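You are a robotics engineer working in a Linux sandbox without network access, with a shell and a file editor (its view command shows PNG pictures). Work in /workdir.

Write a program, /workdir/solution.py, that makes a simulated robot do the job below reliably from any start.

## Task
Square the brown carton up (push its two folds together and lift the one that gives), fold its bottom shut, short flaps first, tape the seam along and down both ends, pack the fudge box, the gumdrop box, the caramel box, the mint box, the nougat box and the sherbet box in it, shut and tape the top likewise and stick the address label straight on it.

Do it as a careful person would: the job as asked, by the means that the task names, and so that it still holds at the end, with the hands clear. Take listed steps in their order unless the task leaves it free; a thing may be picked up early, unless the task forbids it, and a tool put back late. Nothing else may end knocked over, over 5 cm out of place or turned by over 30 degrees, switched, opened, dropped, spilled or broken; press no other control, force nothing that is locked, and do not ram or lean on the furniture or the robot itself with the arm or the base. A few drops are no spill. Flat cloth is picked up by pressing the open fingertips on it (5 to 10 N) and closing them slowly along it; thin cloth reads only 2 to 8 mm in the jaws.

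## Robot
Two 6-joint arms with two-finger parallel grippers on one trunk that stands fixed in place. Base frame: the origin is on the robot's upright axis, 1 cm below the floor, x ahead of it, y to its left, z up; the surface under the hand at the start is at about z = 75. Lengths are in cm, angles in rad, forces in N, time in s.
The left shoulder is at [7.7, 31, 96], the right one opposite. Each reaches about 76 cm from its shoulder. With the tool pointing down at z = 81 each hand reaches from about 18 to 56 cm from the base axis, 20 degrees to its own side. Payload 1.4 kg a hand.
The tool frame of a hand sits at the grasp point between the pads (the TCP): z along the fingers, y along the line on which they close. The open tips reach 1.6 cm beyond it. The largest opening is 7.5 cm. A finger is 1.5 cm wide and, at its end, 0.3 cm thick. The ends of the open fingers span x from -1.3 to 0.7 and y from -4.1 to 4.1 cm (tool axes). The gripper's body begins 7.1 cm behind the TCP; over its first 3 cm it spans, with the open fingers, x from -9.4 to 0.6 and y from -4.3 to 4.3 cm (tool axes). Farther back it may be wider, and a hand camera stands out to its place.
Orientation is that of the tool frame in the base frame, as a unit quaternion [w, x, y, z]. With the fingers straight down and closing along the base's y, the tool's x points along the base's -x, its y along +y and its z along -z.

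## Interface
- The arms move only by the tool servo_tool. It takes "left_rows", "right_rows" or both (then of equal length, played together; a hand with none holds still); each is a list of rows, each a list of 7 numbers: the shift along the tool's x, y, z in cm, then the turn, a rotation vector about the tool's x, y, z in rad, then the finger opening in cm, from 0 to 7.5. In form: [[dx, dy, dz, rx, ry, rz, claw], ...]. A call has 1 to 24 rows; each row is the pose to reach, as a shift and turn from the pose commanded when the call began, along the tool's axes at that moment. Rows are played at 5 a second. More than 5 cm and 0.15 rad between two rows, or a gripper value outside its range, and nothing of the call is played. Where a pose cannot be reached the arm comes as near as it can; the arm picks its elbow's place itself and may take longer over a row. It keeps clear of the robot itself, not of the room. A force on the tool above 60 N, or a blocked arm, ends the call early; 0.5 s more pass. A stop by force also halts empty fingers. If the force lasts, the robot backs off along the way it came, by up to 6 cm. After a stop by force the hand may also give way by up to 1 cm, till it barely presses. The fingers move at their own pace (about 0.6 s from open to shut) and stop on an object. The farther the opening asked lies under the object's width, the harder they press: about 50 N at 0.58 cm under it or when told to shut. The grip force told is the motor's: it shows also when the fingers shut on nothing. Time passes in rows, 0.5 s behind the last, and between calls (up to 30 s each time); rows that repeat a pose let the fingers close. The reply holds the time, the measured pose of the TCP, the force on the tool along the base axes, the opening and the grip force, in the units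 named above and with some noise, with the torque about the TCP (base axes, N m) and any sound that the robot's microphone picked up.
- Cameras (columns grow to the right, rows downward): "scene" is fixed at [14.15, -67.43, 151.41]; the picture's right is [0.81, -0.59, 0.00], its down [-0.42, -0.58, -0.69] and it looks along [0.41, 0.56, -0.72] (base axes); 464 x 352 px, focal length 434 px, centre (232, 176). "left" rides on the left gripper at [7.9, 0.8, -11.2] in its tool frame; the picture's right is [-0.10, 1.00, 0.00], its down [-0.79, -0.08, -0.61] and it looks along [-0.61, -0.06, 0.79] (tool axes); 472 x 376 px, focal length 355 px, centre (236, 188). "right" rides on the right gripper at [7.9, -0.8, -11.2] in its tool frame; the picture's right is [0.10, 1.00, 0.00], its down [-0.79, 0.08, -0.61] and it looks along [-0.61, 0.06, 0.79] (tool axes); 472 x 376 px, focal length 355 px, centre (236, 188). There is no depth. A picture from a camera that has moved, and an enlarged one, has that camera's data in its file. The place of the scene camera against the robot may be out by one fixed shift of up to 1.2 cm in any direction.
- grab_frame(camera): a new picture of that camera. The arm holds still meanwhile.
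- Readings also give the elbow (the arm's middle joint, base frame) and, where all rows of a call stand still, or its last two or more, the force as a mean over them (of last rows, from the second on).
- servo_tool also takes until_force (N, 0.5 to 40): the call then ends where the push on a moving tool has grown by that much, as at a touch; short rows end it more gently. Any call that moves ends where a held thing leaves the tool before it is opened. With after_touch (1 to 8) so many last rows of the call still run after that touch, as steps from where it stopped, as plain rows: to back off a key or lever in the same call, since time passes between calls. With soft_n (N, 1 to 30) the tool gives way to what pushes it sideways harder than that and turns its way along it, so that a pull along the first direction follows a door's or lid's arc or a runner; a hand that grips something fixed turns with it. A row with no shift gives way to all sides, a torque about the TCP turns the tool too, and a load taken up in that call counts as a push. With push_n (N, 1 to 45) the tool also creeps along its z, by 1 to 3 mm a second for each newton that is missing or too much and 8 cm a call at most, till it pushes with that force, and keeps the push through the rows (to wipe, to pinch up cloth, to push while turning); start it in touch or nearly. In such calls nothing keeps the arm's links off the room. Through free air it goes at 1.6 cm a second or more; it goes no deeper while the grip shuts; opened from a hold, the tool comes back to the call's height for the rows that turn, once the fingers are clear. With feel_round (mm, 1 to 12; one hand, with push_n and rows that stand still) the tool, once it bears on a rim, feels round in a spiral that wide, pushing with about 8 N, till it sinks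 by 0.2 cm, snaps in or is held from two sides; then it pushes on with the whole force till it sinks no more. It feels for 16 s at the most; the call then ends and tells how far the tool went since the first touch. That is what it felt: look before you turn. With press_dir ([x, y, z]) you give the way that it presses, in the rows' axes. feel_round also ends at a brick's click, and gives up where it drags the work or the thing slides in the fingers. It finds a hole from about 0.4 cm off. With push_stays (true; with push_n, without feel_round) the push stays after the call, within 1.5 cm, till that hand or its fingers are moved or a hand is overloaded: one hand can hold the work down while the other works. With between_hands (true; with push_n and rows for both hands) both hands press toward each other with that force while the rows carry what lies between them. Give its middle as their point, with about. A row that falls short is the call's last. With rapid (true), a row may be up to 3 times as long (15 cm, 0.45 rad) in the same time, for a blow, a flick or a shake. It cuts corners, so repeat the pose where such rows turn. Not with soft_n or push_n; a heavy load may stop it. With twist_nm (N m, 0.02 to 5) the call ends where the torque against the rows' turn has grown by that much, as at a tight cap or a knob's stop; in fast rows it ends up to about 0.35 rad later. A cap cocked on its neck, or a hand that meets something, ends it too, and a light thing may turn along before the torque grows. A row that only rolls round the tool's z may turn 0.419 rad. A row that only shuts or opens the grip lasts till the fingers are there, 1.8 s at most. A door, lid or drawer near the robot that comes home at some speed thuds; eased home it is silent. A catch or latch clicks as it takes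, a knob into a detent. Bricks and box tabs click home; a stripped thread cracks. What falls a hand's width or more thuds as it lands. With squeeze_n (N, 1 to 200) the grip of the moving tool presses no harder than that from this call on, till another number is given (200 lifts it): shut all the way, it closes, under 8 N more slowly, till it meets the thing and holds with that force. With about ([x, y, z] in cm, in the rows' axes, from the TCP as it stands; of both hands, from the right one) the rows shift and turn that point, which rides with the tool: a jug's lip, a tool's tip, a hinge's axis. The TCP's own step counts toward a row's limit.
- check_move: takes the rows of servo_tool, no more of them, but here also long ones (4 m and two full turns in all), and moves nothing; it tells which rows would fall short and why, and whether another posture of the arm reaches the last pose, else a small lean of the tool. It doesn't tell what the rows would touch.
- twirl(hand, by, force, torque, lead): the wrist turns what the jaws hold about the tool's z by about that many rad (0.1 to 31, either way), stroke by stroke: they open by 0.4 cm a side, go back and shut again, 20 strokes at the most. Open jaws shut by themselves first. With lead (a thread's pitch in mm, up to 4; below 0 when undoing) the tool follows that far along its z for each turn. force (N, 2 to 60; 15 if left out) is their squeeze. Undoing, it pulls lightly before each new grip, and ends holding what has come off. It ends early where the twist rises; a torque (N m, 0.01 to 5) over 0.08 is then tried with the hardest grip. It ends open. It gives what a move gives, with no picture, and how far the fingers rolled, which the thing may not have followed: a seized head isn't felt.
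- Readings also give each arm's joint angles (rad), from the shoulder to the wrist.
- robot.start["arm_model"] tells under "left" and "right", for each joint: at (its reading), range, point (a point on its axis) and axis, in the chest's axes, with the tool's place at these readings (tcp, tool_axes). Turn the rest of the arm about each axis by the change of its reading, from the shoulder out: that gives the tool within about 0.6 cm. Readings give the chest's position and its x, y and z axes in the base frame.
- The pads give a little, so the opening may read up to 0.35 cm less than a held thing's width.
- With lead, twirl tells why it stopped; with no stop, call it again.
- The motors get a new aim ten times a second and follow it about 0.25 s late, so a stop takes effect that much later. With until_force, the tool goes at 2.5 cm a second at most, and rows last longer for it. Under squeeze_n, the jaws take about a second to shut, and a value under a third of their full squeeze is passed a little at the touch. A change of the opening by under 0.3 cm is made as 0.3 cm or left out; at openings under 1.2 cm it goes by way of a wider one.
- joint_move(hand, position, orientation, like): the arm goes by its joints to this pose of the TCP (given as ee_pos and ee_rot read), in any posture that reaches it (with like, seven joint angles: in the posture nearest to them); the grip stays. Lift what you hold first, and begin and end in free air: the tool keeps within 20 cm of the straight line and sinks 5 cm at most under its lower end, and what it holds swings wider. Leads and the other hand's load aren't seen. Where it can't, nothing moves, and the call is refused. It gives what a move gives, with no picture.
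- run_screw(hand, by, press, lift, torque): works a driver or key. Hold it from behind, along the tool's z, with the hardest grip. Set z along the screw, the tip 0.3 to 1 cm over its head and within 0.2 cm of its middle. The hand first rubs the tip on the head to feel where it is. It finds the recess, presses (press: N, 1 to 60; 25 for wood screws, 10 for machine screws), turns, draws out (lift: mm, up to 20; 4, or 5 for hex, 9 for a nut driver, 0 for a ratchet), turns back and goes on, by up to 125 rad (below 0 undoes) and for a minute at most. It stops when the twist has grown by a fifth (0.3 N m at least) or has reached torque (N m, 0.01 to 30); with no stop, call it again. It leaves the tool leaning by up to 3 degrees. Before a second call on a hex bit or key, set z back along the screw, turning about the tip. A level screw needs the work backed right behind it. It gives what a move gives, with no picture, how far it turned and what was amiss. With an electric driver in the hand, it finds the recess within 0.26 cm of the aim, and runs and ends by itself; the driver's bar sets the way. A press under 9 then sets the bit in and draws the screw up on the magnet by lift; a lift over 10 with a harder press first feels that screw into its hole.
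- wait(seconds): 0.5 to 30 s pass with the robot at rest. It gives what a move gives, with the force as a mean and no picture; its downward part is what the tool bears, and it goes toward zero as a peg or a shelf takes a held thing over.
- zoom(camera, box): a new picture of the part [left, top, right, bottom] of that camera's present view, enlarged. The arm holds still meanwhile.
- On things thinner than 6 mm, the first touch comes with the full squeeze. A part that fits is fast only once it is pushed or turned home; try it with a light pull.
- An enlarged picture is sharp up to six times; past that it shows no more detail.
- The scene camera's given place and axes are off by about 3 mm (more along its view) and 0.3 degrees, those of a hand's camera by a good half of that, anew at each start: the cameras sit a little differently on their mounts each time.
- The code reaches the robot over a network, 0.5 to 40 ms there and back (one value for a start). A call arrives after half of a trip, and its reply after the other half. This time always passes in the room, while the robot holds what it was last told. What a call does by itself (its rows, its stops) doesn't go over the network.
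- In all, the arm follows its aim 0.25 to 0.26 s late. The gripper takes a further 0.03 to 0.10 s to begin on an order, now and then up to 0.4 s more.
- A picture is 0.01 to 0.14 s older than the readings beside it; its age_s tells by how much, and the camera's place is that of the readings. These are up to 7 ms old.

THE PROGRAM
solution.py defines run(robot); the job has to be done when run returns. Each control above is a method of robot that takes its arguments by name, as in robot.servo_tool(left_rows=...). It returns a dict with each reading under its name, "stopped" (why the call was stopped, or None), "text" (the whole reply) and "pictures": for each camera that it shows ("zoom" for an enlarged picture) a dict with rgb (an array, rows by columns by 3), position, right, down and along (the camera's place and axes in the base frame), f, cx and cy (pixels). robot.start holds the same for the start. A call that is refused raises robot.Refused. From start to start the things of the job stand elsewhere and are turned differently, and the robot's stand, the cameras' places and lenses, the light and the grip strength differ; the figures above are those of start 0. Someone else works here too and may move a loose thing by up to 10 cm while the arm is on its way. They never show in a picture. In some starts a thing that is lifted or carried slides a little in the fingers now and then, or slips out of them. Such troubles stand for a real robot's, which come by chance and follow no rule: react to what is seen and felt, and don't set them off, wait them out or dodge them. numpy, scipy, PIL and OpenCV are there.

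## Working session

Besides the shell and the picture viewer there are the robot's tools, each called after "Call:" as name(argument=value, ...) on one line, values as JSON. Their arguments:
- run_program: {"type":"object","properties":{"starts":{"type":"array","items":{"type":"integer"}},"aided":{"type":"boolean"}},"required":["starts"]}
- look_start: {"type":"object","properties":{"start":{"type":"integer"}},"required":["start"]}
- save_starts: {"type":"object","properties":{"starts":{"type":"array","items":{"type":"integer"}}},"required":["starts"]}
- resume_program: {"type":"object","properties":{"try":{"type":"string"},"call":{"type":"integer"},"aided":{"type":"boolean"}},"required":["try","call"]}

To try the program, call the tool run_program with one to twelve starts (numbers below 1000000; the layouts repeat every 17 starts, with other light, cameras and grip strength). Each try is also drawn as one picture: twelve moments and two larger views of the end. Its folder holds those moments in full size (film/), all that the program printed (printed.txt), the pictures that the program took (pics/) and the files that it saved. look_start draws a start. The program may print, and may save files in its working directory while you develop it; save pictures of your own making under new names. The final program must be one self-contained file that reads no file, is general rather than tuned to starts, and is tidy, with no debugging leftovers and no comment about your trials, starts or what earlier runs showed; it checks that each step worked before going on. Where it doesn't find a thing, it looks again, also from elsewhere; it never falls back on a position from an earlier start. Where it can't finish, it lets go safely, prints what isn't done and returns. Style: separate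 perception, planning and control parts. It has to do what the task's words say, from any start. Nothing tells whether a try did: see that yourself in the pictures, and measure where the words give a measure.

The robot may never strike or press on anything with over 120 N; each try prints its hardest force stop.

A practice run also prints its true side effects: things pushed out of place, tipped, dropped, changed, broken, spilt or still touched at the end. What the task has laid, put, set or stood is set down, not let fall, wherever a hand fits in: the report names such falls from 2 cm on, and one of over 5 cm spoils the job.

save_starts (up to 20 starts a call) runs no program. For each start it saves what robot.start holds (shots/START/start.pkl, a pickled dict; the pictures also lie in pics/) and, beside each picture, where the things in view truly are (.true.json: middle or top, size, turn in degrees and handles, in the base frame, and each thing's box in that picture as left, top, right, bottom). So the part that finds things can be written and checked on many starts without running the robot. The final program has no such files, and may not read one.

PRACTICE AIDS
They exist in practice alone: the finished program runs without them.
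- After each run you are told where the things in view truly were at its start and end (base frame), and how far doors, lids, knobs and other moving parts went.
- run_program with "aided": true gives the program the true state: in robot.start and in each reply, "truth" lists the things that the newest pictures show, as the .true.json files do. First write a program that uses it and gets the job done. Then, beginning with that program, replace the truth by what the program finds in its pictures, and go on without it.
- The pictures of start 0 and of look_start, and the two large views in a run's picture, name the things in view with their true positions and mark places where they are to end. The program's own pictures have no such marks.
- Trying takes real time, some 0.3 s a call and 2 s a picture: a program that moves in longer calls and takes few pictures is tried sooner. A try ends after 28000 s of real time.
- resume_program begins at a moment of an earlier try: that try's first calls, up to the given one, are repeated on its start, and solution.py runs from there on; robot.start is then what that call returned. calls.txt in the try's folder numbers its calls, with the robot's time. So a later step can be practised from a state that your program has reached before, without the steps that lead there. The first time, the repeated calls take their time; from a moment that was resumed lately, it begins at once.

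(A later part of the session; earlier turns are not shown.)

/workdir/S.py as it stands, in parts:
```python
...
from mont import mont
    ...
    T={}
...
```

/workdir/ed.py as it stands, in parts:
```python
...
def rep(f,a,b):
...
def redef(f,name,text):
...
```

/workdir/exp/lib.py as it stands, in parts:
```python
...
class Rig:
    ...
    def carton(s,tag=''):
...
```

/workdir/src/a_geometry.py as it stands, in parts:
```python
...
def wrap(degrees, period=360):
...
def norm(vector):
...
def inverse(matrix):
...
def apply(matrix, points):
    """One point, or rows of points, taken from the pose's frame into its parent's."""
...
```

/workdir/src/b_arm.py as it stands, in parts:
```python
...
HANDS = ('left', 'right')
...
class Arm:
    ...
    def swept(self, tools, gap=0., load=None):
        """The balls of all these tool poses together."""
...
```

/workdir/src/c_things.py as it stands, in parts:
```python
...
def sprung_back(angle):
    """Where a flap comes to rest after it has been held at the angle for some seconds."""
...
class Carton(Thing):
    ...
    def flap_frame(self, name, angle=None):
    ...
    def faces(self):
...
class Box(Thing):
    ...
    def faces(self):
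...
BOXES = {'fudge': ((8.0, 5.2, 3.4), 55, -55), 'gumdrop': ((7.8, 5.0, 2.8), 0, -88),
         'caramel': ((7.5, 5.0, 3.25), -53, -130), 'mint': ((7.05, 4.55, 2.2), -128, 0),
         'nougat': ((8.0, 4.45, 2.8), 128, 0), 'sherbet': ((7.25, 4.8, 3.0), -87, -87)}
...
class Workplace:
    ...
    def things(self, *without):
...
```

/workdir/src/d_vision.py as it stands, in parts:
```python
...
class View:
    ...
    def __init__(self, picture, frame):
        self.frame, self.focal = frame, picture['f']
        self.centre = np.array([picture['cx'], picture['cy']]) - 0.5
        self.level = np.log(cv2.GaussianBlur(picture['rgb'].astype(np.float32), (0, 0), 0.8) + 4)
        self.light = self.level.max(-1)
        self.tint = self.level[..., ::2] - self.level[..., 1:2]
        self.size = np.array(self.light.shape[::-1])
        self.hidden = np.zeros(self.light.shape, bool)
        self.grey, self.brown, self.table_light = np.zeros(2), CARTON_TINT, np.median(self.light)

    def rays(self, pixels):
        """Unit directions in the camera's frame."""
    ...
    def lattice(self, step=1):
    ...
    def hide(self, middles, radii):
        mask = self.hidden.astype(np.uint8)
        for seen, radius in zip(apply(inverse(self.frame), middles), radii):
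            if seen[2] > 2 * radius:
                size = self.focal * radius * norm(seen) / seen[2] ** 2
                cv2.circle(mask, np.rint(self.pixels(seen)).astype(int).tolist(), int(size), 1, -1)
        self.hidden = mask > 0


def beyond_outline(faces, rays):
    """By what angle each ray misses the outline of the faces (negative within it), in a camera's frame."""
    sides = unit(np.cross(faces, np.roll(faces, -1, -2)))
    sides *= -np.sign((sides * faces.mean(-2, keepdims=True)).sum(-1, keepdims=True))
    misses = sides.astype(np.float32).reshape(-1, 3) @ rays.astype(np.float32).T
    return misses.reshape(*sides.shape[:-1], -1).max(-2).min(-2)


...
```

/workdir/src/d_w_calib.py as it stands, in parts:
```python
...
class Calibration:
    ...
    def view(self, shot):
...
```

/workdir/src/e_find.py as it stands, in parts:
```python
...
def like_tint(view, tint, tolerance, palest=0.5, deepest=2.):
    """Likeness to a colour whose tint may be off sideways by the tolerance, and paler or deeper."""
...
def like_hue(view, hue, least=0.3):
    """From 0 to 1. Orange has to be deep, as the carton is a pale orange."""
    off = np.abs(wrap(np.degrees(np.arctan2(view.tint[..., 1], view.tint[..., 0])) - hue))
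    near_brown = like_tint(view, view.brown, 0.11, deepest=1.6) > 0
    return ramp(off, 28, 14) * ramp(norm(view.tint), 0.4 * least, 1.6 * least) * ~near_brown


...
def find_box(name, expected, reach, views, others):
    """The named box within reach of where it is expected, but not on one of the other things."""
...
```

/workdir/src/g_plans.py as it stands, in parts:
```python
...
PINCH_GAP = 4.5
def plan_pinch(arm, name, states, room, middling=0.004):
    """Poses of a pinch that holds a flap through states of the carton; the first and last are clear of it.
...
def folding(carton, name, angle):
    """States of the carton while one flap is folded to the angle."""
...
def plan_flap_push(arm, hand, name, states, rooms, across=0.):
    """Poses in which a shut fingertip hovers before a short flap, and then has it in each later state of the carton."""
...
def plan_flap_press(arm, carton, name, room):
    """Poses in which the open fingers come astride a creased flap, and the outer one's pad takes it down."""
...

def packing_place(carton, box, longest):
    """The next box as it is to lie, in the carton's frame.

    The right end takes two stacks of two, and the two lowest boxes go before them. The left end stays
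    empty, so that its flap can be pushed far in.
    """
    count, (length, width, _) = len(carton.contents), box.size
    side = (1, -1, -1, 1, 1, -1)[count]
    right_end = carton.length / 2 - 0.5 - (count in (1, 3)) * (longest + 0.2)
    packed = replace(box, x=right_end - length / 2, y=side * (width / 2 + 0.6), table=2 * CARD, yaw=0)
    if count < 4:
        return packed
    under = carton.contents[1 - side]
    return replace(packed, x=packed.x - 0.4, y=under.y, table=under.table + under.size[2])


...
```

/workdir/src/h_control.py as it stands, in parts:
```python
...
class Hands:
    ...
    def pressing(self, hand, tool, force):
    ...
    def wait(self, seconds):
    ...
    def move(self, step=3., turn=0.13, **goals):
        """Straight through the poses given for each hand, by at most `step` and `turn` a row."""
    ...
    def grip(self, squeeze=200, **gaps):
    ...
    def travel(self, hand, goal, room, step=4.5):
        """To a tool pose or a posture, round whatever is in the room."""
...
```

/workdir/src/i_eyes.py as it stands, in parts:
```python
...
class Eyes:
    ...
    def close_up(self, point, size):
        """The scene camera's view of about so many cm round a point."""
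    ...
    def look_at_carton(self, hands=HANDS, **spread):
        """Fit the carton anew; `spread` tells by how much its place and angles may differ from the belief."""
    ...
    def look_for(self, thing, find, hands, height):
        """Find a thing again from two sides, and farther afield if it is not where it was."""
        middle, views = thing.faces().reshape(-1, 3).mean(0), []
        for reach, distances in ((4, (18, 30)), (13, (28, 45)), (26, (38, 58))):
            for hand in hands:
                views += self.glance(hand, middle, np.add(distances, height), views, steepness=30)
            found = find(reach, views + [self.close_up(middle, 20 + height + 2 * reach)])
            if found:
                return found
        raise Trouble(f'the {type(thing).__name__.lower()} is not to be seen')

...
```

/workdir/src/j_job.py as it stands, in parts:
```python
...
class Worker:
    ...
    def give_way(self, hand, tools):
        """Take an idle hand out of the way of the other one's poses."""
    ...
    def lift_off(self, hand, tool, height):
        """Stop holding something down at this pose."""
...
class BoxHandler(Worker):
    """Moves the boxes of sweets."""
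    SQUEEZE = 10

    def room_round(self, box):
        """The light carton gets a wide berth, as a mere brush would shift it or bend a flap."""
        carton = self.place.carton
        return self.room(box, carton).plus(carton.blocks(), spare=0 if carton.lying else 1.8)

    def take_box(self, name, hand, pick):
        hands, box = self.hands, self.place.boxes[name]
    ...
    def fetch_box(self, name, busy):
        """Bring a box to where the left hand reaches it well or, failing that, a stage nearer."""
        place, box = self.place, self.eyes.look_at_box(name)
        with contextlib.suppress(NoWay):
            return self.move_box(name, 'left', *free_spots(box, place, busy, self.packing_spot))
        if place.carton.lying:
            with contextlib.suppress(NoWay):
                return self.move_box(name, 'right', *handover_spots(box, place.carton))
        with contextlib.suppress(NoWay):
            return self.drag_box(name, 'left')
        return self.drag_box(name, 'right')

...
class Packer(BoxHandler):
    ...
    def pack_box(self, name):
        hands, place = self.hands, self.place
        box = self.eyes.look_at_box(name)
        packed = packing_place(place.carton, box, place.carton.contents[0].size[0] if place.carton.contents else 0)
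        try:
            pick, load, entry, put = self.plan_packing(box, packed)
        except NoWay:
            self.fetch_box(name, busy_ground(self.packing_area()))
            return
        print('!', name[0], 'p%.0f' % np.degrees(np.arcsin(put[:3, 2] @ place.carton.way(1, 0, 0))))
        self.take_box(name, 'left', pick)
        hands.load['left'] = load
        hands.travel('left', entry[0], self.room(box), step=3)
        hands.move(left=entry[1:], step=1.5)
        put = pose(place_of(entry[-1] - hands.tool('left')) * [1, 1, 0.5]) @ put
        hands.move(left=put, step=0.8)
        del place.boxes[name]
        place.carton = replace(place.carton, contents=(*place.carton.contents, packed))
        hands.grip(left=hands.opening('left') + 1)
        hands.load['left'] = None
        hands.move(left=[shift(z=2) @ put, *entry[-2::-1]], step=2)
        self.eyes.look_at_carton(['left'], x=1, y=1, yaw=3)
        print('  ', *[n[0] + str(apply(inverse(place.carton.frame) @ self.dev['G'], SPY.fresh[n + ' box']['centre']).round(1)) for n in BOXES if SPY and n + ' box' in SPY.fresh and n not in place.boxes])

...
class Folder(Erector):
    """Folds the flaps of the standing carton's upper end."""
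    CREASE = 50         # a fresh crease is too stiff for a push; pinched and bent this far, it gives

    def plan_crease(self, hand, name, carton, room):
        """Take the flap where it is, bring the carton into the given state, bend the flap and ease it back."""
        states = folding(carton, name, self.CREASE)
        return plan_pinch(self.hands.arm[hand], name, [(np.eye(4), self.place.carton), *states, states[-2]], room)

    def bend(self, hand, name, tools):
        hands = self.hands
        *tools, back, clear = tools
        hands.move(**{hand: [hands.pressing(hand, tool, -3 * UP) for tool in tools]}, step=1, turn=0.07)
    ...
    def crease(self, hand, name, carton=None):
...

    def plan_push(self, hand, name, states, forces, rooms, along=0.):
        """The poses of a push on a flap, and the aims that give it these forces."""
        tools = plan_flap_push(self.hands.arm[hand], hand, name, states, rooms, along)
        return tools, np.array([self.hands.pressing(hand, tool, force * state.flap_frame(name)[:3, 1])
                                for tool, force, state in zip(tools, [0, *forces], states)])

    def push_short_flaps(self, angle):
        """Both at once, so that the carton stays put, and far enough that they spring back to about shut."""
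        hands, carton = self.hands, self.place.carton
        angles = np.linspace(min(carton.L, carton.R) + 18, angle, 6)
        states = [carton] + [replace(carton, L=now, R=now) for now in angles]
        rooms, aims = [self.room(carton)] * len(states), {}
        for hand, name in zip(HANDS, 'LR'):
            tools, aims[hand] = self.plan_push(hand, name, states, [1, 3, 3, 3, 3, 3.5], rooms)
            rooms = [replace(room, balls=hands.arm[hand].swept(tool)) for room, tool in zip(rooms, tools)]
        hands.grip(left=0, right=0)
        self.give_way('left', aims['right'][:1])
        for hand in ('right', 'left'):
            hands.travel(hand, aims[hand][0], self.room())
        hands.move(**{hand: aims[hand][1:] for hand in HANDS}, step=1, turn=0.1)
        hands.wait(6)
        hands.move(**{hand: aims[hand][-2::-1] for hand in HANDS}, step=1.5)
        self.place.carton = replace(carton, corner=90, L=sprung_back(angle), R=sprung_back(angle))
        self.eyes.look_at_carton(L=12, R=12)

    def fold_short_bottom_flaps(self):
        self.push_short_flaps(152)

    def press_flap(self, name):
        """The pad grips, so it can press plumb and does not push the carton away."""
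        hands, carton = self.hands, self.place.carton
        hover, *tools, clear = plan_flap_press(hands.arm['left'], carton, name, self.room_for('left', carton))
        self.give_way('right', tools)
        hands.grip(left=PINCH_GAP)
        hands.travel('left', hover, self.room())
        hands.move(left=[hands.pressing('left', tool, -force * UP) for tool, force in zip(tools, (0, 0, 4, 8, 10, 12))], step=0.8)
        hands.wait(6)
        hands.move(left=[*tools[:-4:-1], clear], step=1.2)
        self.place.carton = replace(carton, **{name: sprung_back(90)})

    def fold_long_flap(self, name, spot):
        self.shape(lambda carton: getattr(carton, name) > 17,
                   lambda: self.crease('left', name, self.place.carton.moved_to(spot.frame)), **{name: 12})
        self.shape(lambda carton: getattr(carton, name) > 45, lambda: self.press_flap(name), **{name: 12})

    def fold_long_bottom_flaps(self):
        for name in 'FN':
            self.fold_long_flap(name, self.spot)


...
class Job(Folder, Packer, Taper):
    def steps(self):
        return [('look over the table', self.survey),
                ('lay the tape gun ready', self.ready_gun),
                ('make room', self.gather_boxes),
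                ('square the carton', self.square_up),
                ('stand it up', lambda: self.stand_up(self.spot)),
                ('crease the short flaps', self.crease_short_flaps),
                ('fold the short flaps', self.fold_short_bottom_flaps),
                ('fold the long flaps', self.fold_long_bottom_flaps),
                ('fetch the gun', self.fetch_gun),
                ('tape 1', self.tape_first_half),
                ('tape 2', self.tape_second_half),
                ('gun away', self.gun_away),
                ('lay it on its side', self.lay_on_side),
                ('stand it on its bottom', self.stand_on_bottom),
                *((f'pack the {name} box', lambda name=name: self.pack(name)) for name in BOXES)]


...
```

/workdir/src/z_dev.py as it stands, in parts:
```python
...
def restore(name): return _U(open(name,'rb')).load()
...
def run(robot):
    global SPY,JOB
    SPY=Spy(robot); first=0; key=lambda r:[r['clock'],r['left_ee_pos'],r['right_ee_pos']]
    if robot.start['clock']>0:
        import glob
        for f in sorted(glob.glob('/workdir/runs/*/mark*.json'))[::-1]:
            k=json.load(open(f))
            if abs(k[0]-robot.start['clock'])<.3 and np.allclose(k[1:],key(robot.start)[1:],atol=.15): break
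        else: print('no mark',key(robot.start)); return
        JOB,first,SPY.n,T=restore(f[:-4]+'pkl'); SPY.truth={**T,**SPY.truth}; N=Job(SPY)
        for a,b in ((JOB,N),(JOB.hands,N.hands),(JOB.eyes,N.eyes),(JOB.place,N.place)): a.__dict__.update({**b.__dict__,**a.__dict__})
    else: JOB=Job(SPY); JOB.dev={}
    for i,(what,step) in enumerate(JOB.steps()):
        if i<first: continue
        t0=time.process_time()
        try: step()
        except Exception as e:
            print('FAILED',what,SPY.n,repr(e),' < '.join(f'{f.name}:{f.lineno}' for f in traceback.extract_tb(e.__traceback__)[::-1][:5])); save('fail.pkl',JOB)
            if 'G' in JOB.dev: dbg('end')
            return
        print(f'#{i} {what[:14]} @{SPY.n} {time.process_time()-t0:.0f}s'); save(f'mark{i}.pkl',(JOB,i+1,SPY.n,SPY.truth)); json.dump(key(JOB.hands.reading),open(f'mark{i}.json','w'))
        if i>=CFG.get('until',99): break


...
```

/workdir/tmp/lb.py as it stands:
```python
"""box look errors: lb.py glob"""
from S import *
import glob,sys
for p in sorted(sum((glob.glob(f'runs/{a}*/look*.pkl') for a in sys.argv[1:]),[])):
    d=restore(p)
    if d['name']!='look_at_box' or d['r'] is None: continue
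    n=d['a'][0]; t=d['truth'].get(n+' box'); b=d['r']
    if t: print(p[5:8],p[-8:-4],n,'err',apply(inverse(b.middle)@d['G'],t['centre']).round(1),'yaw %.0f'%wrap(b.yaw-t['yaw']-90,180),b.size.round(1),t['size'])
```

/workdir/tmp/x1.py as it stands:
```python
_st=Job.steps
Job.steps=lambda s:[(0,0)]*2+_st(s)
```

Call:
resume_program(try="065_start13", call=423, aided=true)

```text
start 13: the program ran to its end; ended at 1061 s after 193 calls; force stops 0; side effects: parcel nougat broken; parcel sherbets broken; picture: runs/068_start13/film.png
truly, at the start (base frame, cm): brown carton middle [40.6, -4.5, 73.3], turned -95.0 degrees; fudge box middle [58.2, 24.9, 74.7], turned 73.0 degrees; brown carton inside top [36.2, -4.1, 81.9], turned -95.0 degrees; gumdrop box middle [30.4, 27.7, 74.4], turned 48.0 degrees; caramel box middle [35.7, 16.3, 74.6], turned -63.0 degrees; mint box middle [46.1, 28.1, 74.2], turned 93.0 degrees; nougat box middle [65.1, 12.2, 74.4], turned 136.0 degrees; sherbet box middle [58.8, -7.6, 74.5], turned -169.0 degrees; address label middle [55.5, -41.4, 80.6], turned -95.0 degrees; brown carton left bottom flap middle [32.0, -0.2, 74.0], turned to 0.0 degrees (shut 90.0, open 0.0); brown carton left wall middle [40.9, -1.0, 74.0], turned to 2.0 degrees (shut 90.0, open 0.0); brown carton front bottom flap middle [31.3, -3.7, 73.3], turned to 0.0 degrees (shut 90.0, open 0.0); brown carton back bottom flap middle [29.8, -20.6, 74.2], turned to 0.0 degrees (shut 90.0, open 0.0); brown carton left top flap middle [49.9, -1.7, 74.0], turned to 0.0 degrees (shut 90.0, open 0.0); brown carton right bottom flap middle [29.9, -24.1, 73.6], turned to -0.0 degrees (shut 90.0, open 0.0); brown carton back wall middle [39.2, -21.4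, 74.2], turned to 178.0 degrees (shut 90.0, open 0.0)
truly, at the end (base frame, cm): brown carton middle [45.7, 11.6, 78.3], turned -30.0 degrees; fudge box middle [49.4, 3.3, 75.5], turned 59.0 degrees; brown carton inside top [41.4, 4.1, 73.9], turned -30.0 degrees; gumdrop box middle [40.2, 1.5, 75.1], turned 59.0 degrees; caramel box middle [46.9, -1.8, 75.4], turned -122.0 degrees; mint box middle [42.9, 6.0, 76.2], turned 60.0 degrees; nougat box middle [49.6, 2.4, 78.4], turned -128.0 degrees; sherbet box middle [46.4, -2.0, 78.3], turned -121.0 degrees; address label middle [55.5, -41.4, 80.6], turned -95.0 degrees; brown carton left top flap middle [31.0, 10.1, 87.3], turned to 0.1 degrees (shut 90.0, open 0.0); brown carton front top flap middle [45.7, 11.6, 87.7], turned to 0.2 degrees (shut 90.0, open 0.0); brown carton back top flap middle [37.3, -3.5, 87.7], turned to 1.2 degrees (shut 90.0, open 0.0); brown carton left wall middle [31.0, 10.1, 78.3], turned to 88.9 degrees (shut 90.0, open 0.0); brown carton right top flap middle [52.0, -2.1, 87.3], turned to -0.0 degrees (shut 90.0, open 0.0); brown carton back wall middle [37.2, -3.6, 78.3], turned to 91.1 degrees (shut 90.0, open 0.0); brown carton left bottom flap middle [34.7, 8.0, 73.6], turned to 89.8 degrees (shut 90.0, open 0.0)
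truly, parts that move: brown carton left bottom flap turns from 90 (shut) to 0 (open) degrees: 0 at the start, 0 to 89.9 on the way, 89.8 at the end; brown carton left wall turns from 90 (shut) to 0 (open) degrees: 2 at the start, 2 to 88.9 on the way, 88.9 at the end; brown carton front bottom flap turns from 90 (shut) to 0 (open) degrees: 0 at the start, 0 to 90 on the way, 90 at the end; brown carton back bottom flap turns from 90 (shut) to 0 (open) degrees: 0 at the start, 0 to 90.2 on the way, 90.1 at the end; brown carton left top flap turns from 90 (shut) to 0 (open) degrees: 0 at the start, 0 to 0.1 on the way, 0.1 at the end; brown carton right bottom flap turns from 90 (shut) to 0 (open) degrees: -0 at the start, -0 to 89.9 on the way, 89.8 at the end; brown carton back wall turns from 90 (shut) to 0 (open) degrees: 178 at the start, 91.1 to 178 on the way, 91.1 at the end; brown carton front top flap turns from 90 (shut) to 0 (open) degrees: 0.1 at the start, 0.1 to 0.2 on the way, 0.2 at the end
! f p42
     up [-0.12 -0.18  0.42] 4.9 9.2      [-0.37  0.01  0.38] 4.9 10.3      [-0.34 -0.17  0.28] 4.9 9.4      [-0.42 -0.18  0.25] 4.9 10.2  448 see(40.7,5.1,-31) c91 F2 | T(40.7,4.9,-30) t0 c89 
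   f[7.2 3.2 2.4]
#16 pack the fudge @448 3s
! g p12
     up [ 0.91 -0.08  0.17] 4.75 13.4      [0.93 0.06 0.24] 4.75 13.0      [0.98 0.05 0.16] 4.75 13.0      [0.96 0.04 0.09] 4.75 13.4  472 see(40.8,5.0,-31) c92 F2 | T(40.7,4.9,-30) t0 c89 
   f[7.2 3.2 2.4] g[ 0.2 -2.9  2.1]
#17 pack the gumdr @472 3s
! c p45
Trying again: the caramel box is not well in the hand
! c p42
     up [-0.13 -0.13  0.53] 4.72 17.5      [-0.07  0.14  1.  ] 4.72 16.7      [-0.03  0.04  0.92] 4.72 17.1      [-0.19  0.18  0.84] 4.72 18.2  529 see(41.8,4.3,-31) c92 F2 | T(41.6,4.1,-30) t0 c89 
   f[7.  3.2 2.4] g[ 0.1 -3.1  2.1] c[ 7.5 -2.4  2.3]
#18 pack the caram @529 13s
! m p12
     up [ 0.84 -0.05  0.22] 4.25 16.5      [0.65 0.08 0.2 ] 4.25 17.2      [ 0.73 -0.17  0.19] 4.25 17.1      [ 0.72 -0.18  0.05] 4.25 16.7  553 see(41.8,4.2,-31) c92 F2 | T(41.6,4.1,-30) t0 c89 
   f[7.1 3.3 2.4] g[ 0.1 -3.   2.1] c[ 7.6 -2.4  2.3] m[0.3 2.2 3.2]
#19 pack the mint  @553 2s
! drag nougat l
! n p42
   [579] heard: crack
     up [ 0.24 -0.25  1.5 ] 4.07 25.5      [ 0.04 -0.2   1.34] 4.07 25.3      [ 0.07 -0.36  1.2 ] 4.03 26.6      [ 0.2  -0.36  1.19] 3.96 27.0  592 see(41.8,4.3,-31) c92 F2 | T(41.6,4.1,-30) t0 c89 
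   f[7.1 3.3 2.4] g[ 0.1 -3.1  2.1] c[ 7.7 -2.3  2.3] m[0.2 2.2 3.1] n[7.8 2.6 5.3]
#20 pack the nouga @592 6s
! s p42
   [603] heard: crack
     up [-0.31 -0.29  0.62] 3.96 39.0      [-0.27  0.03  0.33] 3.85 41.2      [-0.29  0.15  0.33] 3.85 40.8      [-0.27  0.03  0.26] 3.85 40.8  616 see(41.8,4.2,-31) c92 F2 | T(41.7,4.1,-30) t0 c89 
   f[7.1 3.4 2.4] g[ 0.2 -3.   2. ] c[ 7.6 -2.3  2.3] m[0.1 2.3 3.1] n[7.7 2.7 5.3] s[ 7.3 -2.7  5.2]
#21 pack the sherb @616 3s
```

```bash
cd /workdir; export PYTHONPATH=$PYTHONPATH:. OMP_NUM_THREADS=1
sed -i "s/b.size.round(1),t\['size'\]/b.place[:2].round(1),round(b.yaw),'%.2f'%(b.size[0]\/t['size'][1])/" tmp/lb.py; python3 tmp/lb.py 068 | grep caramel;  ls runs/068_start13/pics/*.png | sed 's/.*\///' | sed -n '20,42p' | tr '\n' ' '; python3 mont.py tmp/m.png 5 0.5 $(ls runs/068_start13/pics/*.png | sed -n '22,31p')
```

```text
068 0482 caramel err [ 0.3 -0.7 -0.6] yaw -3 [39. 42.] 42 0.89
068 0510 caramel err [-0.  -0.1 -0. ] yaw 0 [39.3 42.2] 42 0.98
530_left.png 531_zoom.png 533_left.png 535_left.png 536_zoom.png 538_left.png 540_left.png 541_zoom.png 545_left.png 557_left.png 559_left.png 560_zoom.png 562_left.png 564_left.png 565_zoom.png 567_left.png 569_left.png 570_zoom.png 574_left.png 578_left.png 581_left.png 583_left.png 585_left.png 
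```

View /workdir/tmp/m.png

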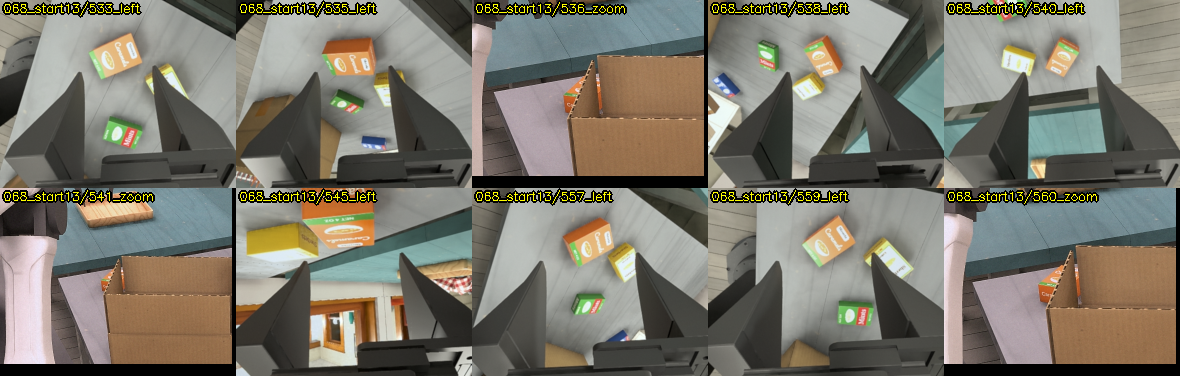

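```bash
cd /workdir; export PYTHONPATH=$PYTHONPATH:. OMP_NUM_THREADS=1 OPENBLAS_NUM_THREADS=1; cat src/d_w_calib.py | sed -n 1,62p; cat > tmp/e1.py <<'EOF'
from ed import *
rep('d_v',"""        self.hidden = np.zeros(self.light.shape, bool)
""","""        self.hidden = np.zeros(self.light.shape, bool)
        self.may_be_carton = ~self.hidden
""")
rep('d_v',"""        self.hidden = mask > 0
""","""        self.hidden = mask > 0

    def beside(self, carton):
        \"\"\"Make the view ready for a search for other things, which a carton that is not flat may hide.\"\"\"
        seen = apply(inverse(self.frame), carton.faces())
        mask = beyond_outline(seen, self.rays(self.lattice()).reshape(-1, 3)) < 1 / norm(seen).mean()
        self.may_be_carton = mask.reshape(self.hidden.shape)
        self.hidden = self.hidden | (self.may_be_carton & (carton.corner > 8))
        return self
""")
rep('e_',"""    \"\"\"From 0 to 1. Orange has to be deep, as the carton is a pale orange.\"\"\"""","""    \"\"\"From 0 to 1. Before the carton an orange has to be deep, as its brown is a pale orange.\"\"\"""")
rep('e_',"near_brown = like_tint(view, view.brown, 0.11, deepest=1.6) > 0","near_brown = view.may_be_carton & (like_tint(view, view.brown, 0.11, deepest=1.6) > 0)")
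rep('i_',"found = find(reach, views + [self.close_up(middle, 20 + height + 2 * reach)])","found = find(reach, [view.beside(self.place.carton) for view in views + [self.close_up(middle, 20 + height + 2 * reach)]])")
rep('g_',"right_end = carton.length / 2 - 0.5 - (count in (1, 3)) * (longest + 0.2)","right_end = carton.length / 2 - 0.5\n    if count in (1, 3):\n        right_end -= carton.contents[0].size[0] + (0.9 if side > 0 else 0.3)")
rep('g_',"def packing_place(carton, box, longest):","def packing_place(carton, box):")
rep('j_',"packing_place(place.carton, box, place.carton.contents[0].size[0] if place.carton.contents else 0)","packing_place(place.carton, box)")
rep('j_',"SQUEEZE = 10","SQUEEZE = 12        # the boxes are of thin card")
EOF
python3 tmp/e1.py; ./build tmp/x1.py; cat > tmp/rb.py <<'EOF'
"""redo box looks offline with first round of shots: rb.py runs"""
from S import *
import glob,sys
from multiprocessing import Pool
def one(p):
    d=restore(p)
    if d['name']!='look_at_box': return
    n=d['a'][0]; t=d['truth'].get(n+' box'); P=d['before']; k=[s.camera for s in d['shots']].index('scene')+1
    b=find_box(n,P.boxes[n],4,[d['cal'].view(s).beside(P.carton) for s in d['shots'][:k]],P.things(P.boxes[n]))
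    if not t: return
    if not b: return f'{p[5:8]} {p[-8:-4]} {n} NONE off {norm(apply(d["G"],t["centre"])[:2]-P.boxes[n].place[:2]):.1f}'
    e=apply(inverse(b.middle)@d['G'],t['centre']); y=wrap(b.yaw-t['yaw']-90,180); s=b.size[0]/t['size'][1]
    return f'{p[5:8]} {p[-8:-4]} {n} {e.round(1)} {y:.0f} {s:.2f}' if norm(e)>.5 or abs(y)>4 or abs(s-1)>.04 else '.'
print(*filter(None,Pool(2).map(one,sorted(sum((glob.glob(f'runs/{a}*/look*.pkl') for a in sys.argv[1:]),[])))),sep=' ')
EOF
python3 tmp/rb.py 066 068
```

```text
# =============================================================================================
# Perception: where the cameras and tools truly are
# =============================================================================================

FINGER_OUTLINE = np.array([[0.3, 0, 1.7], [0.3, 0.4, 1.7], [0.6, 0, -7], [0.6, 2.4, -7], [0.2, 2.3, -5.5],
                           [-8, 0, -6], [-8, 2, -6]])


@dataclass
class Shot:
    """A picture, and how the arms stood when it was taken."""
    camera: str
    picture: dict
    joints: dict
    gaps: dict
    loads: dict


@dataclass
class Calibration:
    """The errors of the arms and cameras, and how each camera shows grey and the carton's brown."""
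    errors: np.ndarray = field(default_factory=lambda: np.zeros((7, 6)))
    colours: dict = field(default_factory=dict)

    # For each arm its mount, joints and camera; then the scene camera. In cm and degrees.
    SPREAD = np.array([[1.5, 1.5, 1.5, 1, 1, 1.5], [1, 1.5, 1.5, 3, 3, 3], [0.2] * 6] * 2
                      + [[0.8, 0.8, 0.8, 0.3, 0.3, 0.3]])

    def arm(self, hand):
        return Arm(hand, *self.errors[3 * HANDS.index(hand):][:2])

    def camera(self, shot):
        if shot.camera == 'scene':
            picture = shot.picture
            axes = np.c_[picture['right'], picture['down'], picture['along']]
            return pose(picture['position'], axes) @ twist(self.errors[6])
        hand = shot.camera
        return self.arm(hand).tool(shot.joints[hand]) @ hand_camera(hand) @ twist(self.errors[3 * HANDS.index(hand) + 2])

    def view(self, shot):
        view = View(shot.picture, self.camera(shot))
        unlearnt = np.median(view.tint, (0, 1)), view.brown, view.table_light
        view.grey, view.brown, view.table_light = self.colours.get(shot.camera, unlearnt)
        view.tint -= view.grey
        coarse = view.lattice(4)
        mask = beyond_outline(apply(inverse(view.frame), PEDESTAL.faces()), view.rays(coarse.reshape(-1, 2))) < 0.015
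        mask = cv2.resize(mask.reshape(coarse.shape[:2]).astype(np.uint8), view.size.tolist())
        if shot.camera in HANDS:
            mask[int(0.8 * view.size[1]):] = 1
            for side in (-1, 1):
                finger = (FINGER_OUTLINE + [0, shot.gaps[shot.camera] / 2, 0]) * [1, side, 1]
                pixels = view.pixels(apply(inverse(hand_camera(shot.camera)), finger))
                cv2.fillConvexPoly(mask, cv2.convexHull(pixels.astype(np.int32)), 1)
            mask = cv2.dilate(mask, np.ones((11, 11)))
        view.hidden = mask > 0
        for hand in HANDS:
            middles, radii = self.arm(hand).balls(shot.joints[hand], shot.gaps[hand], shot.loads[hand])
            count = len(radii) - (len(HAND_BALLS) + 2 * len(FINGER_BALLS)) * (hand == shot.camera)
            foot = place_of(self.arm(hand).base) + np.outer([-5, 0, 5], UP)
            view.hide(np.vstack([foot, middles[:count]]), np.r_[[4.5] * 3, radii[:count]] + 1.2)
        return view
multiprocessing.pool.RemoteTraceback: 
"""
Traceback (most recent call last):
  File "/workdir/tmp/rb.py", line 9, in one
    b=find_box(n,P.boxes[n],4,[d['cal'].view(s).beside(P.carton) for s in d['shots'][:k]],P.things(P.boxes[n]))
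  File "/workdir/src/e_find.py", line 118, in find_box
    free = np.all([block.distance(guesses.place + UP) > 1.2 for thing in others for block in thing.blocks()], 0)
                                                                                             ~~~~~~~~~~~~^^
  File "/workdir/src/c_things.py", line 113, in blocks
    return card + [Block(self.frame @ box.middle, box.size / 2) for box in self.contents]
                                      ^^^^^^^^^^
AttributeError: 'tuple' object has no attribute 'middle'
"""

The above exception was the direct cause of the following exception:

Traceback (most recent call last):
  File "/workdir/tmp/rb.py", line 14, in <module>
    print(*filter(None,Pool(2).map(one,sorted(sum((glob.glob(f'runs/{a}*/look*.pkl') for a in sys.argv[1:]),[])))),sep=' ')
                       ~~~~~~~~~~~^^^^^^^^^^^^^^^^^^^^^^^^^^^^^^^^^^^^^^^^^^^^^^^^^^^^^^^^^^^^^^^^^^^^^^^^^^^^^^^
AttributeError: 'tuple' object has no attribute 'middle'
```

```bash
cd /workdir; export PYTHONPATH=$PYTHONPATH:. OMP_NUM_THREADS=1 OPENBLAS_NUM_THREADS=1; python3 tmp/rb.py 068; cat > tmp/e1.py <<'EOF'
from ed import *
redef('j_','plan_push','''
    def plan_push(self, hand, name, states, rooms, across):
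        """The poses of a push on a short flap, and the aims that give it the force needed."""
        tools = plan_flap_push(self.hands.arm[hand], hand, name, states, rooms, across)
        return tools, np.array([self.hands.pressing(hand, tool, force * state.flap_frame(name)[:3, 1])
                                for tool, force, state in zip(tools, (0, 1, 3, 3, 3, 3, 3.5), states)])
''')
redef('j_','push_short_flaps','''
    def push_short_flaps(self, left, right, across=0., last_room=None):
        """Both at once, so that the carton stays put; gives the aims of each hand, which stays at the last."""
        hands, carton = self.hands, self.place.carton
        angles = np.minimum(np.linspace(min(carton.L, carton.R, 70) + 18, left, 6)[:, None], (left, right))
        states, room = [carton] + [replace(carton, L=now[0], R=now[1]) for now in angles], self.room(carton)
        tools, left_aims = self.plan_push('left', 'L', states, [room] * len(states), 0)
        rooms = [replace(room, balls=hands.arm['left'].swept(tool)) for tool in tools]
        if last_room:
            rooms[-1] = replace(last_room, balls=tuple(map(np.concatenate, zip(rooms[-1].balls, last_room.balls))))
        aims = {'left': left_aims, 'right': self.plan_push('right', 'R', states, rooms, across)[1]}
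        hands.grip(left=0, right=0)
        self.give_way('left', aims['right'][:1])
        for hand in ('right', 'left'):
            hands.travel(hand, aims[hand][0], self.room())
        hands.move(**{hand: aims[hand][1:] for hand in HANDS}, step=1, turn=0.1)
        hands.wait(6)
        return aims
''')
redef('j_','fold_short_bottom_flaps','''
    def fold_short_bottom_flaps(self):
        aims = self.push_short_flaps(self.OVERBEND, self.OVERBEND)
        self.hands.move(**{hand: aims[hand][-2::-1] for hand in HANDS}, step=1.5)
        self.place.carton = replace(self.place.carton, corner=90, L=90, R=90)
        self.eyes.look_at_carton(L=12, R=12)

    def fold_short_top_flaps(self):
        """The boxes keep the right flap from being pushed far in, so the right hand stays on it."""
        hands, shut = self.hands, replace(self.place.carton, L=90, R=94)
        arm, room = hands.arm['left'], self.room(self.place.carton)
        to_come = [*plan_pinch(arm, 'F', folding(shut, 'F', self.CREASE), room),
                   *plan_flap_press(arm, replace(shut, F=sprung_back(self.CREASE)), 'F', room)]
        aims = self.push_short_flaps(self.OVERBEND, shut.R, -3.8, replace(room, balls=arm.swept(to_come, PINCH_GAP)))
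        hands.holding_down['right'] = True
        hands.move(left=aims['left'][-2::-1], step=1.5)
        self.place.carton = shut
        self.eyes.look_at_carton(L=12)

    def fold_long_top_flaps(self):
        self.fold_long_flap('F', self.place.carton)
        self.lift_off('right', self.hands.tool('right'), 11)
        self.fold_long_flap('N', self.packing_spot)
''')
rep('j_',"""pinched and bent this far, it gives
""","""pinched and bent this far, it gives
    OVERBEND = 152      # from this far in, a flap springs back to about shut
""")
rep('j_',""" for name in BOXES)]""",""" for name in BOXES),
                ('crease top', lambda: [(self.crease('right', name), self.eyes.look_at_carton(**{name: 12})) for name in 'RL']),
                ('short top', self.fold_short_top_flaps),
                ('long top', self.fold_long_top_flaps),
                ('fetch the gun', self.fetch_gun),
                ('tape 1', self.tape_first_half),
                ('tape 2', self.tape_second_half),
                ('gun away', self.gun_away)]""")
import re
s=open('src/j_job.py').read(); s=re.sub(r"        print\('  ', \*\[n\[0\].*\n","",s); open('src/j_job.py','w').write(s)
EOF
python3 tmp/e1.py; ./build tmp/x1.py; python3 dryr.py runs/068_start13/mark21.pkl 2>&1 | tail -12
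```

```text
. . . . . . . . .
crease top 0s | short top 2s | long top 1s | fetch the gun 0s | tape 1 0s | tape 2 1s | gun away 0s | 
```

Call:
resume_program(try="068_start13", call=616, aided=true)

```text
start 13: the program ran to its end; ended at 1060 s after 0 calls; force stops 0; side effects: parcel nougat broken; parcel sherbets broken; picture: runs/069_start13/film.png
truly, at the start (base frame, cm): brown carton middle [40.6, -4.5, 73.3], turned -95.0 degrees; fudge box middle [58.2, 24.9, 74.7], turned 73.0 degrees; brown carton inside top [36.2, -4.1, 81.9], turned -95.0 degrees; gumdrop box middle [30.4, 27.7, 74.4], turned 48.0 degrees; caramel box middle [35.7, 16.3, 74.6], turned -63.0 degrees; mint box middle [46.1, 28.1, 74.2], turned 93.0 degrees; nougat box middle [65.1, 12.2, 74.4], turned 136.0 degrees; sherbet box middle [58.8, -7.6, 74.5], turned -169.0 degrees; address label middle [55.5, -41.4, 80.6], turned -95.0 degrees; brown carton left bottom flap middle [32.0, -0.2, 74.0], turned to 0.0 degrees (shut 90.0, open 0.0); brown carton left wall middle [40.9, -1.0, 74.0], turned to 2.0 degrees (shut 90.0, open 0.0); brown carton front bottom flap middle [31.3, -3.7, 73.3], turned to 0.0 degrees (shut 90.0, open 0.0); brown carton back bottom flap middle [29.8, -20.6, 74.2], turned to 0.0 degrees (shut 90.0, open 0.0); brown carton left top flap middle [49.9, -1.7, 74.0], turned to 0.0 degrees (shut 90.0, open 0.0); brown carton right bottom flap middle [29.9, -24.1, 73.6], turned to -0.0 degrees (shut 90.0, open 0.0); brown carton back wall middle [39.2, -21.4, 74.2], turned to 178.0 degrees (shut 90.0, open 0.0)
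truly, at the end (base frame, cm): brown carton middle [46.0, 11.4, 78.3], turned -30.0 degrees; fudge box middle [49.6, 3.1, 75.5], turned 59.0 degrees; nougat box middle [50.1, 2.3, 78.4], turned -122.0 degrees; address label middle [55.5, -41.4, 80.6], turned -95.0 degrees; brown carton left top flap middle [31.2, 10.0, 87.3], turned to 0.1 degrees (shut 90.0, open 0.0); brown carton front top flap middle [46.0, 11.4, 87.7], turned to 0.2 degrees (shut 90.0, open 0.0); brown carton back top flap middle [37.5, -3.6, 87.7], turned to 1.2 degrees (shut 90.0, open 0.0); brown carton left wall middle [31.2, 10.0, 78.3], turned to 88.9 degrees (shut 90.0, open 0.0); brown carton right top flap middle [52.2, -2.3, 87.3], turned to -0.0 degrees (shut 90.0, open 0.0); brown carton back wall middle [37.4, -3.7, 78.3], turned to 91.1 degrees (shut 90.0, open 0.0); brown carton front bottom flap middle [43.8, 7.7, 73.3], turned to 90.0 degrees (shut 90.0, open 0.0); brown carton back bottom flap middle [39.6, 0.0, 73.3], turned to 90.1 degrees (shut 90.0, open 0.0); brown carton right wall middle [52.2, -2.3, 78.3], turned to 88.9 degrees (shut 90.0, open 0.0); brown carton right bottom flap middle [48.5, -0.2, 73.6], turned to 89.8 degrees (shut 90.0, open 0.0)
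truly, parts that move: brown carton left bottom flap turns from 90 (shut) to 0 (open) degrees: 0 at the start, 0 to 89.9 on the way, 89.8 at the end; brown carton left wall turns from 90 (shut) to 0 (open) degrees: 2 at the start, 2 to 88.9 on the way, 88.9 at the end; brown carton front bottom flap turns from 90 (shut) to 0 (open) degrees: 0 at the start, 0 to 90 on the way, 90 at the end; brown carton back bottom flap turns from 90 (shut) to 0 (open) degrees: 0 at the start, 0 to 90.2 on the way, 90.1 at the end; brown carton left top flap turns from 90 (shut) to 0 (open) degrees: 0 at the start, 0 to 0.1 on the way, 0.1 at the end; brown carton right bottom flap turns from 90 (shut) to 0 (open) degrees: -0 at the start, -0 to 89.9 on the way, 89.8 at the end; brown carton back wall turns from 90 (shut) to 0 (open) degrees: 178 at the start, 91.1 to 178 on the way, 91.1 at the end; brown carton front top flap turns from 90 (shut) to 0 (open) degrees: 0.1 at the start, 0.1 to 0.2 on the way, 0.2 at the end
no mark [1060.1, [32.55, 12.82, 104.62], [-4.21, -50.3, 106.15]]
```

```bash
cd /workdir; cat runs/068_start13/mark21.json; sed -i "s/abs(k\[0\]-robot.start\['clock'\])<.3 and np.allclose(k\[1:\],key(robot.start)\[1:\],atol=.15)/abs(k[0]-robot.start['clock'])<4 and np.allclose(k[1:],key(robot.start)[1:],atol=.5)/" src/z_dev.py; ./build tmp/x1.py
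```

```text
[1060.6, [32.49, 12.84, 104.56], [-4.21, -50.31, 106.18]]
```

Call:
resume_program(try="068_start13", call=616, aided=true)

```text
start 13: the program ran to its end; ended at 1347 s after 147 calls; force stops 0; side effects: parcel nougat broken; parcel sherbets broken; picture: runs/070_start13/film.png
truly, at the start (base frame, cm): brown carton middle [40.6, -4.5, 73.3], turned -95.0 degrees; fudge box middle [58.2, 24.9, 74.7], turned 73.0 degrees; brown carton inside top [36.2, -4.1, 81.9], turned -95.0 degrees; gumdrop box middle [30.4, 27.7, 74.4], turned 48.0 degrees; caramel box middle [35.7, 16.3, 74.6], turned -63.0 degrees; mint box middle [46.1, 28.1, 74.2], turned 93.0 degrees; nougat box middle [65.1, 12.2, 74.4], turned 136.0 degrees; sherbet box middle [58.8, -7.6, 74.5], turned -169.0 degrees; address label middle [55.5, -41.4, 80.6], turned -95.0 degrees; brown carton left bottom flap middle [32.0, -0.2, 74.0], turned to 0.0 degrees (shut 90.0, open 0.0); brown carton left wall middle [40.9, -1.0, 74.0], turned to 2.0 degrees (shut 90.0, open 0.0); brown carton front bottom flap middle [31.3, -3.7, 73.3], turned to 0.0 degrees (shut 90.0, open 0.0); brown carton back bottom flap middle [29.8, -20.6, 74.2], turned to 0.0 degrees (shut 90.0, open 0.0); brown carton left top flap middle [49.9, -1.7, 74.0], turned to 0.0 degrees (shut 90.0, open 0.0); brown carton right bottom flap middle [29.9, -24.1, 73.6], turned to -0.0 degrees (shut 90.0, open 0.0); brown carton back wall middle [39.2, -21.4, 74.2], turned to 178.0 degrees (shut 90.0, open 0.0)
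truly, at the end (base frame, cm): fudge box middle [49.4, 3.8, 75.4], turned 59.0 degrees; caramel box middle [47.1, -1.5, 75.4], turned -119.0 degrees; mint box middle [43.1, 7.0, 76.2], turned 59.0 degrees; nougat box middle [49.9, 3.0, 78.4], turned -122.0 degrees; address label middle [55.5, -41.4, 80.6], turned -95.0 degrees; red tape gun middle [33.4, -55.5, 76.0], turned 19.0 degrees; label feeder middle [58.1, -41.6, 76.8], turned -95.0 degrees
truly, parts that move: brown carton left bottom flap turns from 90 (shut) to 0 (open) degrees: 0 at the start, 0 to 89.8 on the way, 89.7 at the end; brown carton left wall turns from 90 (shut) to 0 (open) degrees: 2 at the start, 2 to 89 on the way, 89 at the end; brown carton front bottom flap turns from 90 (shut) to 0 (open) degrees: 0 at the start, 0 to 90 on the way, 90 at the end; brown carton back bottom flap turns from 90 (shut) to 0 (open) degrees: 0 at the start, 0 to 90.1 on the way, 90 at the end; brown carton left top flap turns from 90 (shut) to 0 (open) degrees: 0 at the start, -1.9 to 154.1 on the way, 92.6 at the end; brown carton right bottom flap turns from 90 (shut) to 0 (open) degrees: -0 at the start, -0 to 89.8 on the way, 89.7 at the end; brown carton back wall turns from 90 (shut) to 0 (open) degrees: 178 at the start, 91 to 178 on the way, 91 at the end; brown carton front top flap turns from 90 (shut) to 0 (open) degrees: 0.2 at the start, 0.2 to 90.4 on the way, 90.3 at the end
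  632 see(42.1,4.4,-30) c90 R27 F2 | T(41.8,4.1,-31) t0 c89 rt26
  645 see(42.0,4.3,-31) c91 R27 F2 L26 | T(41.8,4.0,-31) t0 c89 lt25 rt26
#22 crease top @645 2s
  654 see(41.8,4.3,-32) c91 R94 F2 L94 | T(41.8,4.0,-31) t0 c89 lt93 rt97
#23 short top @654 2s
  666 see(41.8,4.2,-31) c91 R94 F25 L94 | T(41.8,4.1,-31) t0 c89 ft24 lt93 rt99
  674 see(41.8,4.1,-32) c91 R94 F55 L94 | T(41.8,4.1,-31) t0 c89 ft53 lt93 rt98
  690 see(41.7,4.9,-30) c90 N24 R94 F55 L94 | T(41.7,4.7,-31) t0 c89 bt25 ft51 lt93 rt87
  701 see(41.8,4.8,-31) c91 N52 R94 F55 L94 | T(41.7,4.7,-31) t0 c89 bt52 ft51 lt93 rt88
#24 long top @701 4s
   718 gun T(41.7,4.7,-31) t0 c89 bt52 ft51 lt93 rt88
#25 fetch the gun @718 1s
   723 held T(41.7,4.7,-31) t0 c89 bt90 ft90 lt93 rt90
   [15.6 -5.7 98. ] [14.7 -0.4 -6.9]
   [14.6 -5.7 98. ] [13.9 -0.2 -7. ]
   [13.6 -5.7 98.  -5.5] [13.   0.1 -6.8]
   [13.6 -0.5 98.  -5.5 -1. ] [13.   0.1 -1.8]
   728 up T(41.7,4.7,-31) t0 c89 bt90 ft90 lt93 rt90
   [13.6  1.2 98.  -2.5 -1. ] [13.3  0.2  0.1]
   [13.6  1.6 98.  -3.  -1. ] [12.6  0.4  1. ]
   [13.6  1.6 98.  -3.5 -1. ] [ 9.  -0.4  1.5]
   [ 9.   1.2 98.  -0.7  9. ] [ 7.2 -0.3  1.1]
   [ 5.5  1.2 98.  -1.   9. ] [5.  0.7 1.2]
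   [ 2.   1.2 98.  -1.   9. ] [1.9 0.4 1.2]
   735 half T(41.7,4.7,-31) t0 c89 bt90 ft90 lt93 rt90
#26 tape 1 @737 0s
   742 held T(41.7,4.7,-31) t0 c89 bt90 ft90 lt93 rt90
   [-1.4  1.2 85.  -1.   9. ] [-2.1  0.1  1.1]
   [-4.9  1.2 72.  -1.   9. ] [-5.7  0.1  1.1]
   [-8.3  1.2 59.  -1.   9. ] [-9.4 -0.3  1. ]
   [-11.8   1.2  46.   -1.    9. ] [-12.4  -0.5   0.9]
   747 end T(41.7,4.7,-31) t0 c89 bt90 ft90 lt93 rt90
   [-14.1   1.2  46. ] [-14.4  -0.2   1.1]
   [-14.1  -2.   46. ] [-14.7   0.1  -1.7]
   [-13.6  -2.   46.    5.5   0.5] [-13.5  -0.6  -1.9]
   [-13.6  -5.   47.    5.5   1. ] [-13.5  -0.5  -4.8]
   752 down T(41.7,4.7,-31) t0 c89 bt90 ft90 lt93 rt90
   [753] heard: snap, rip, snap
   [-13.6  -6.   55.    5.5   0.5] [-13.6   0.1  -6. ]
   [-16.6  -6.   55. ] [-16.9   0.4  -6. ]
   [-17.6   7.   70. ] [-18.1  -0.1   5.6]
#27 tape 2 @757 1s
#28 gun away @763 0s
```

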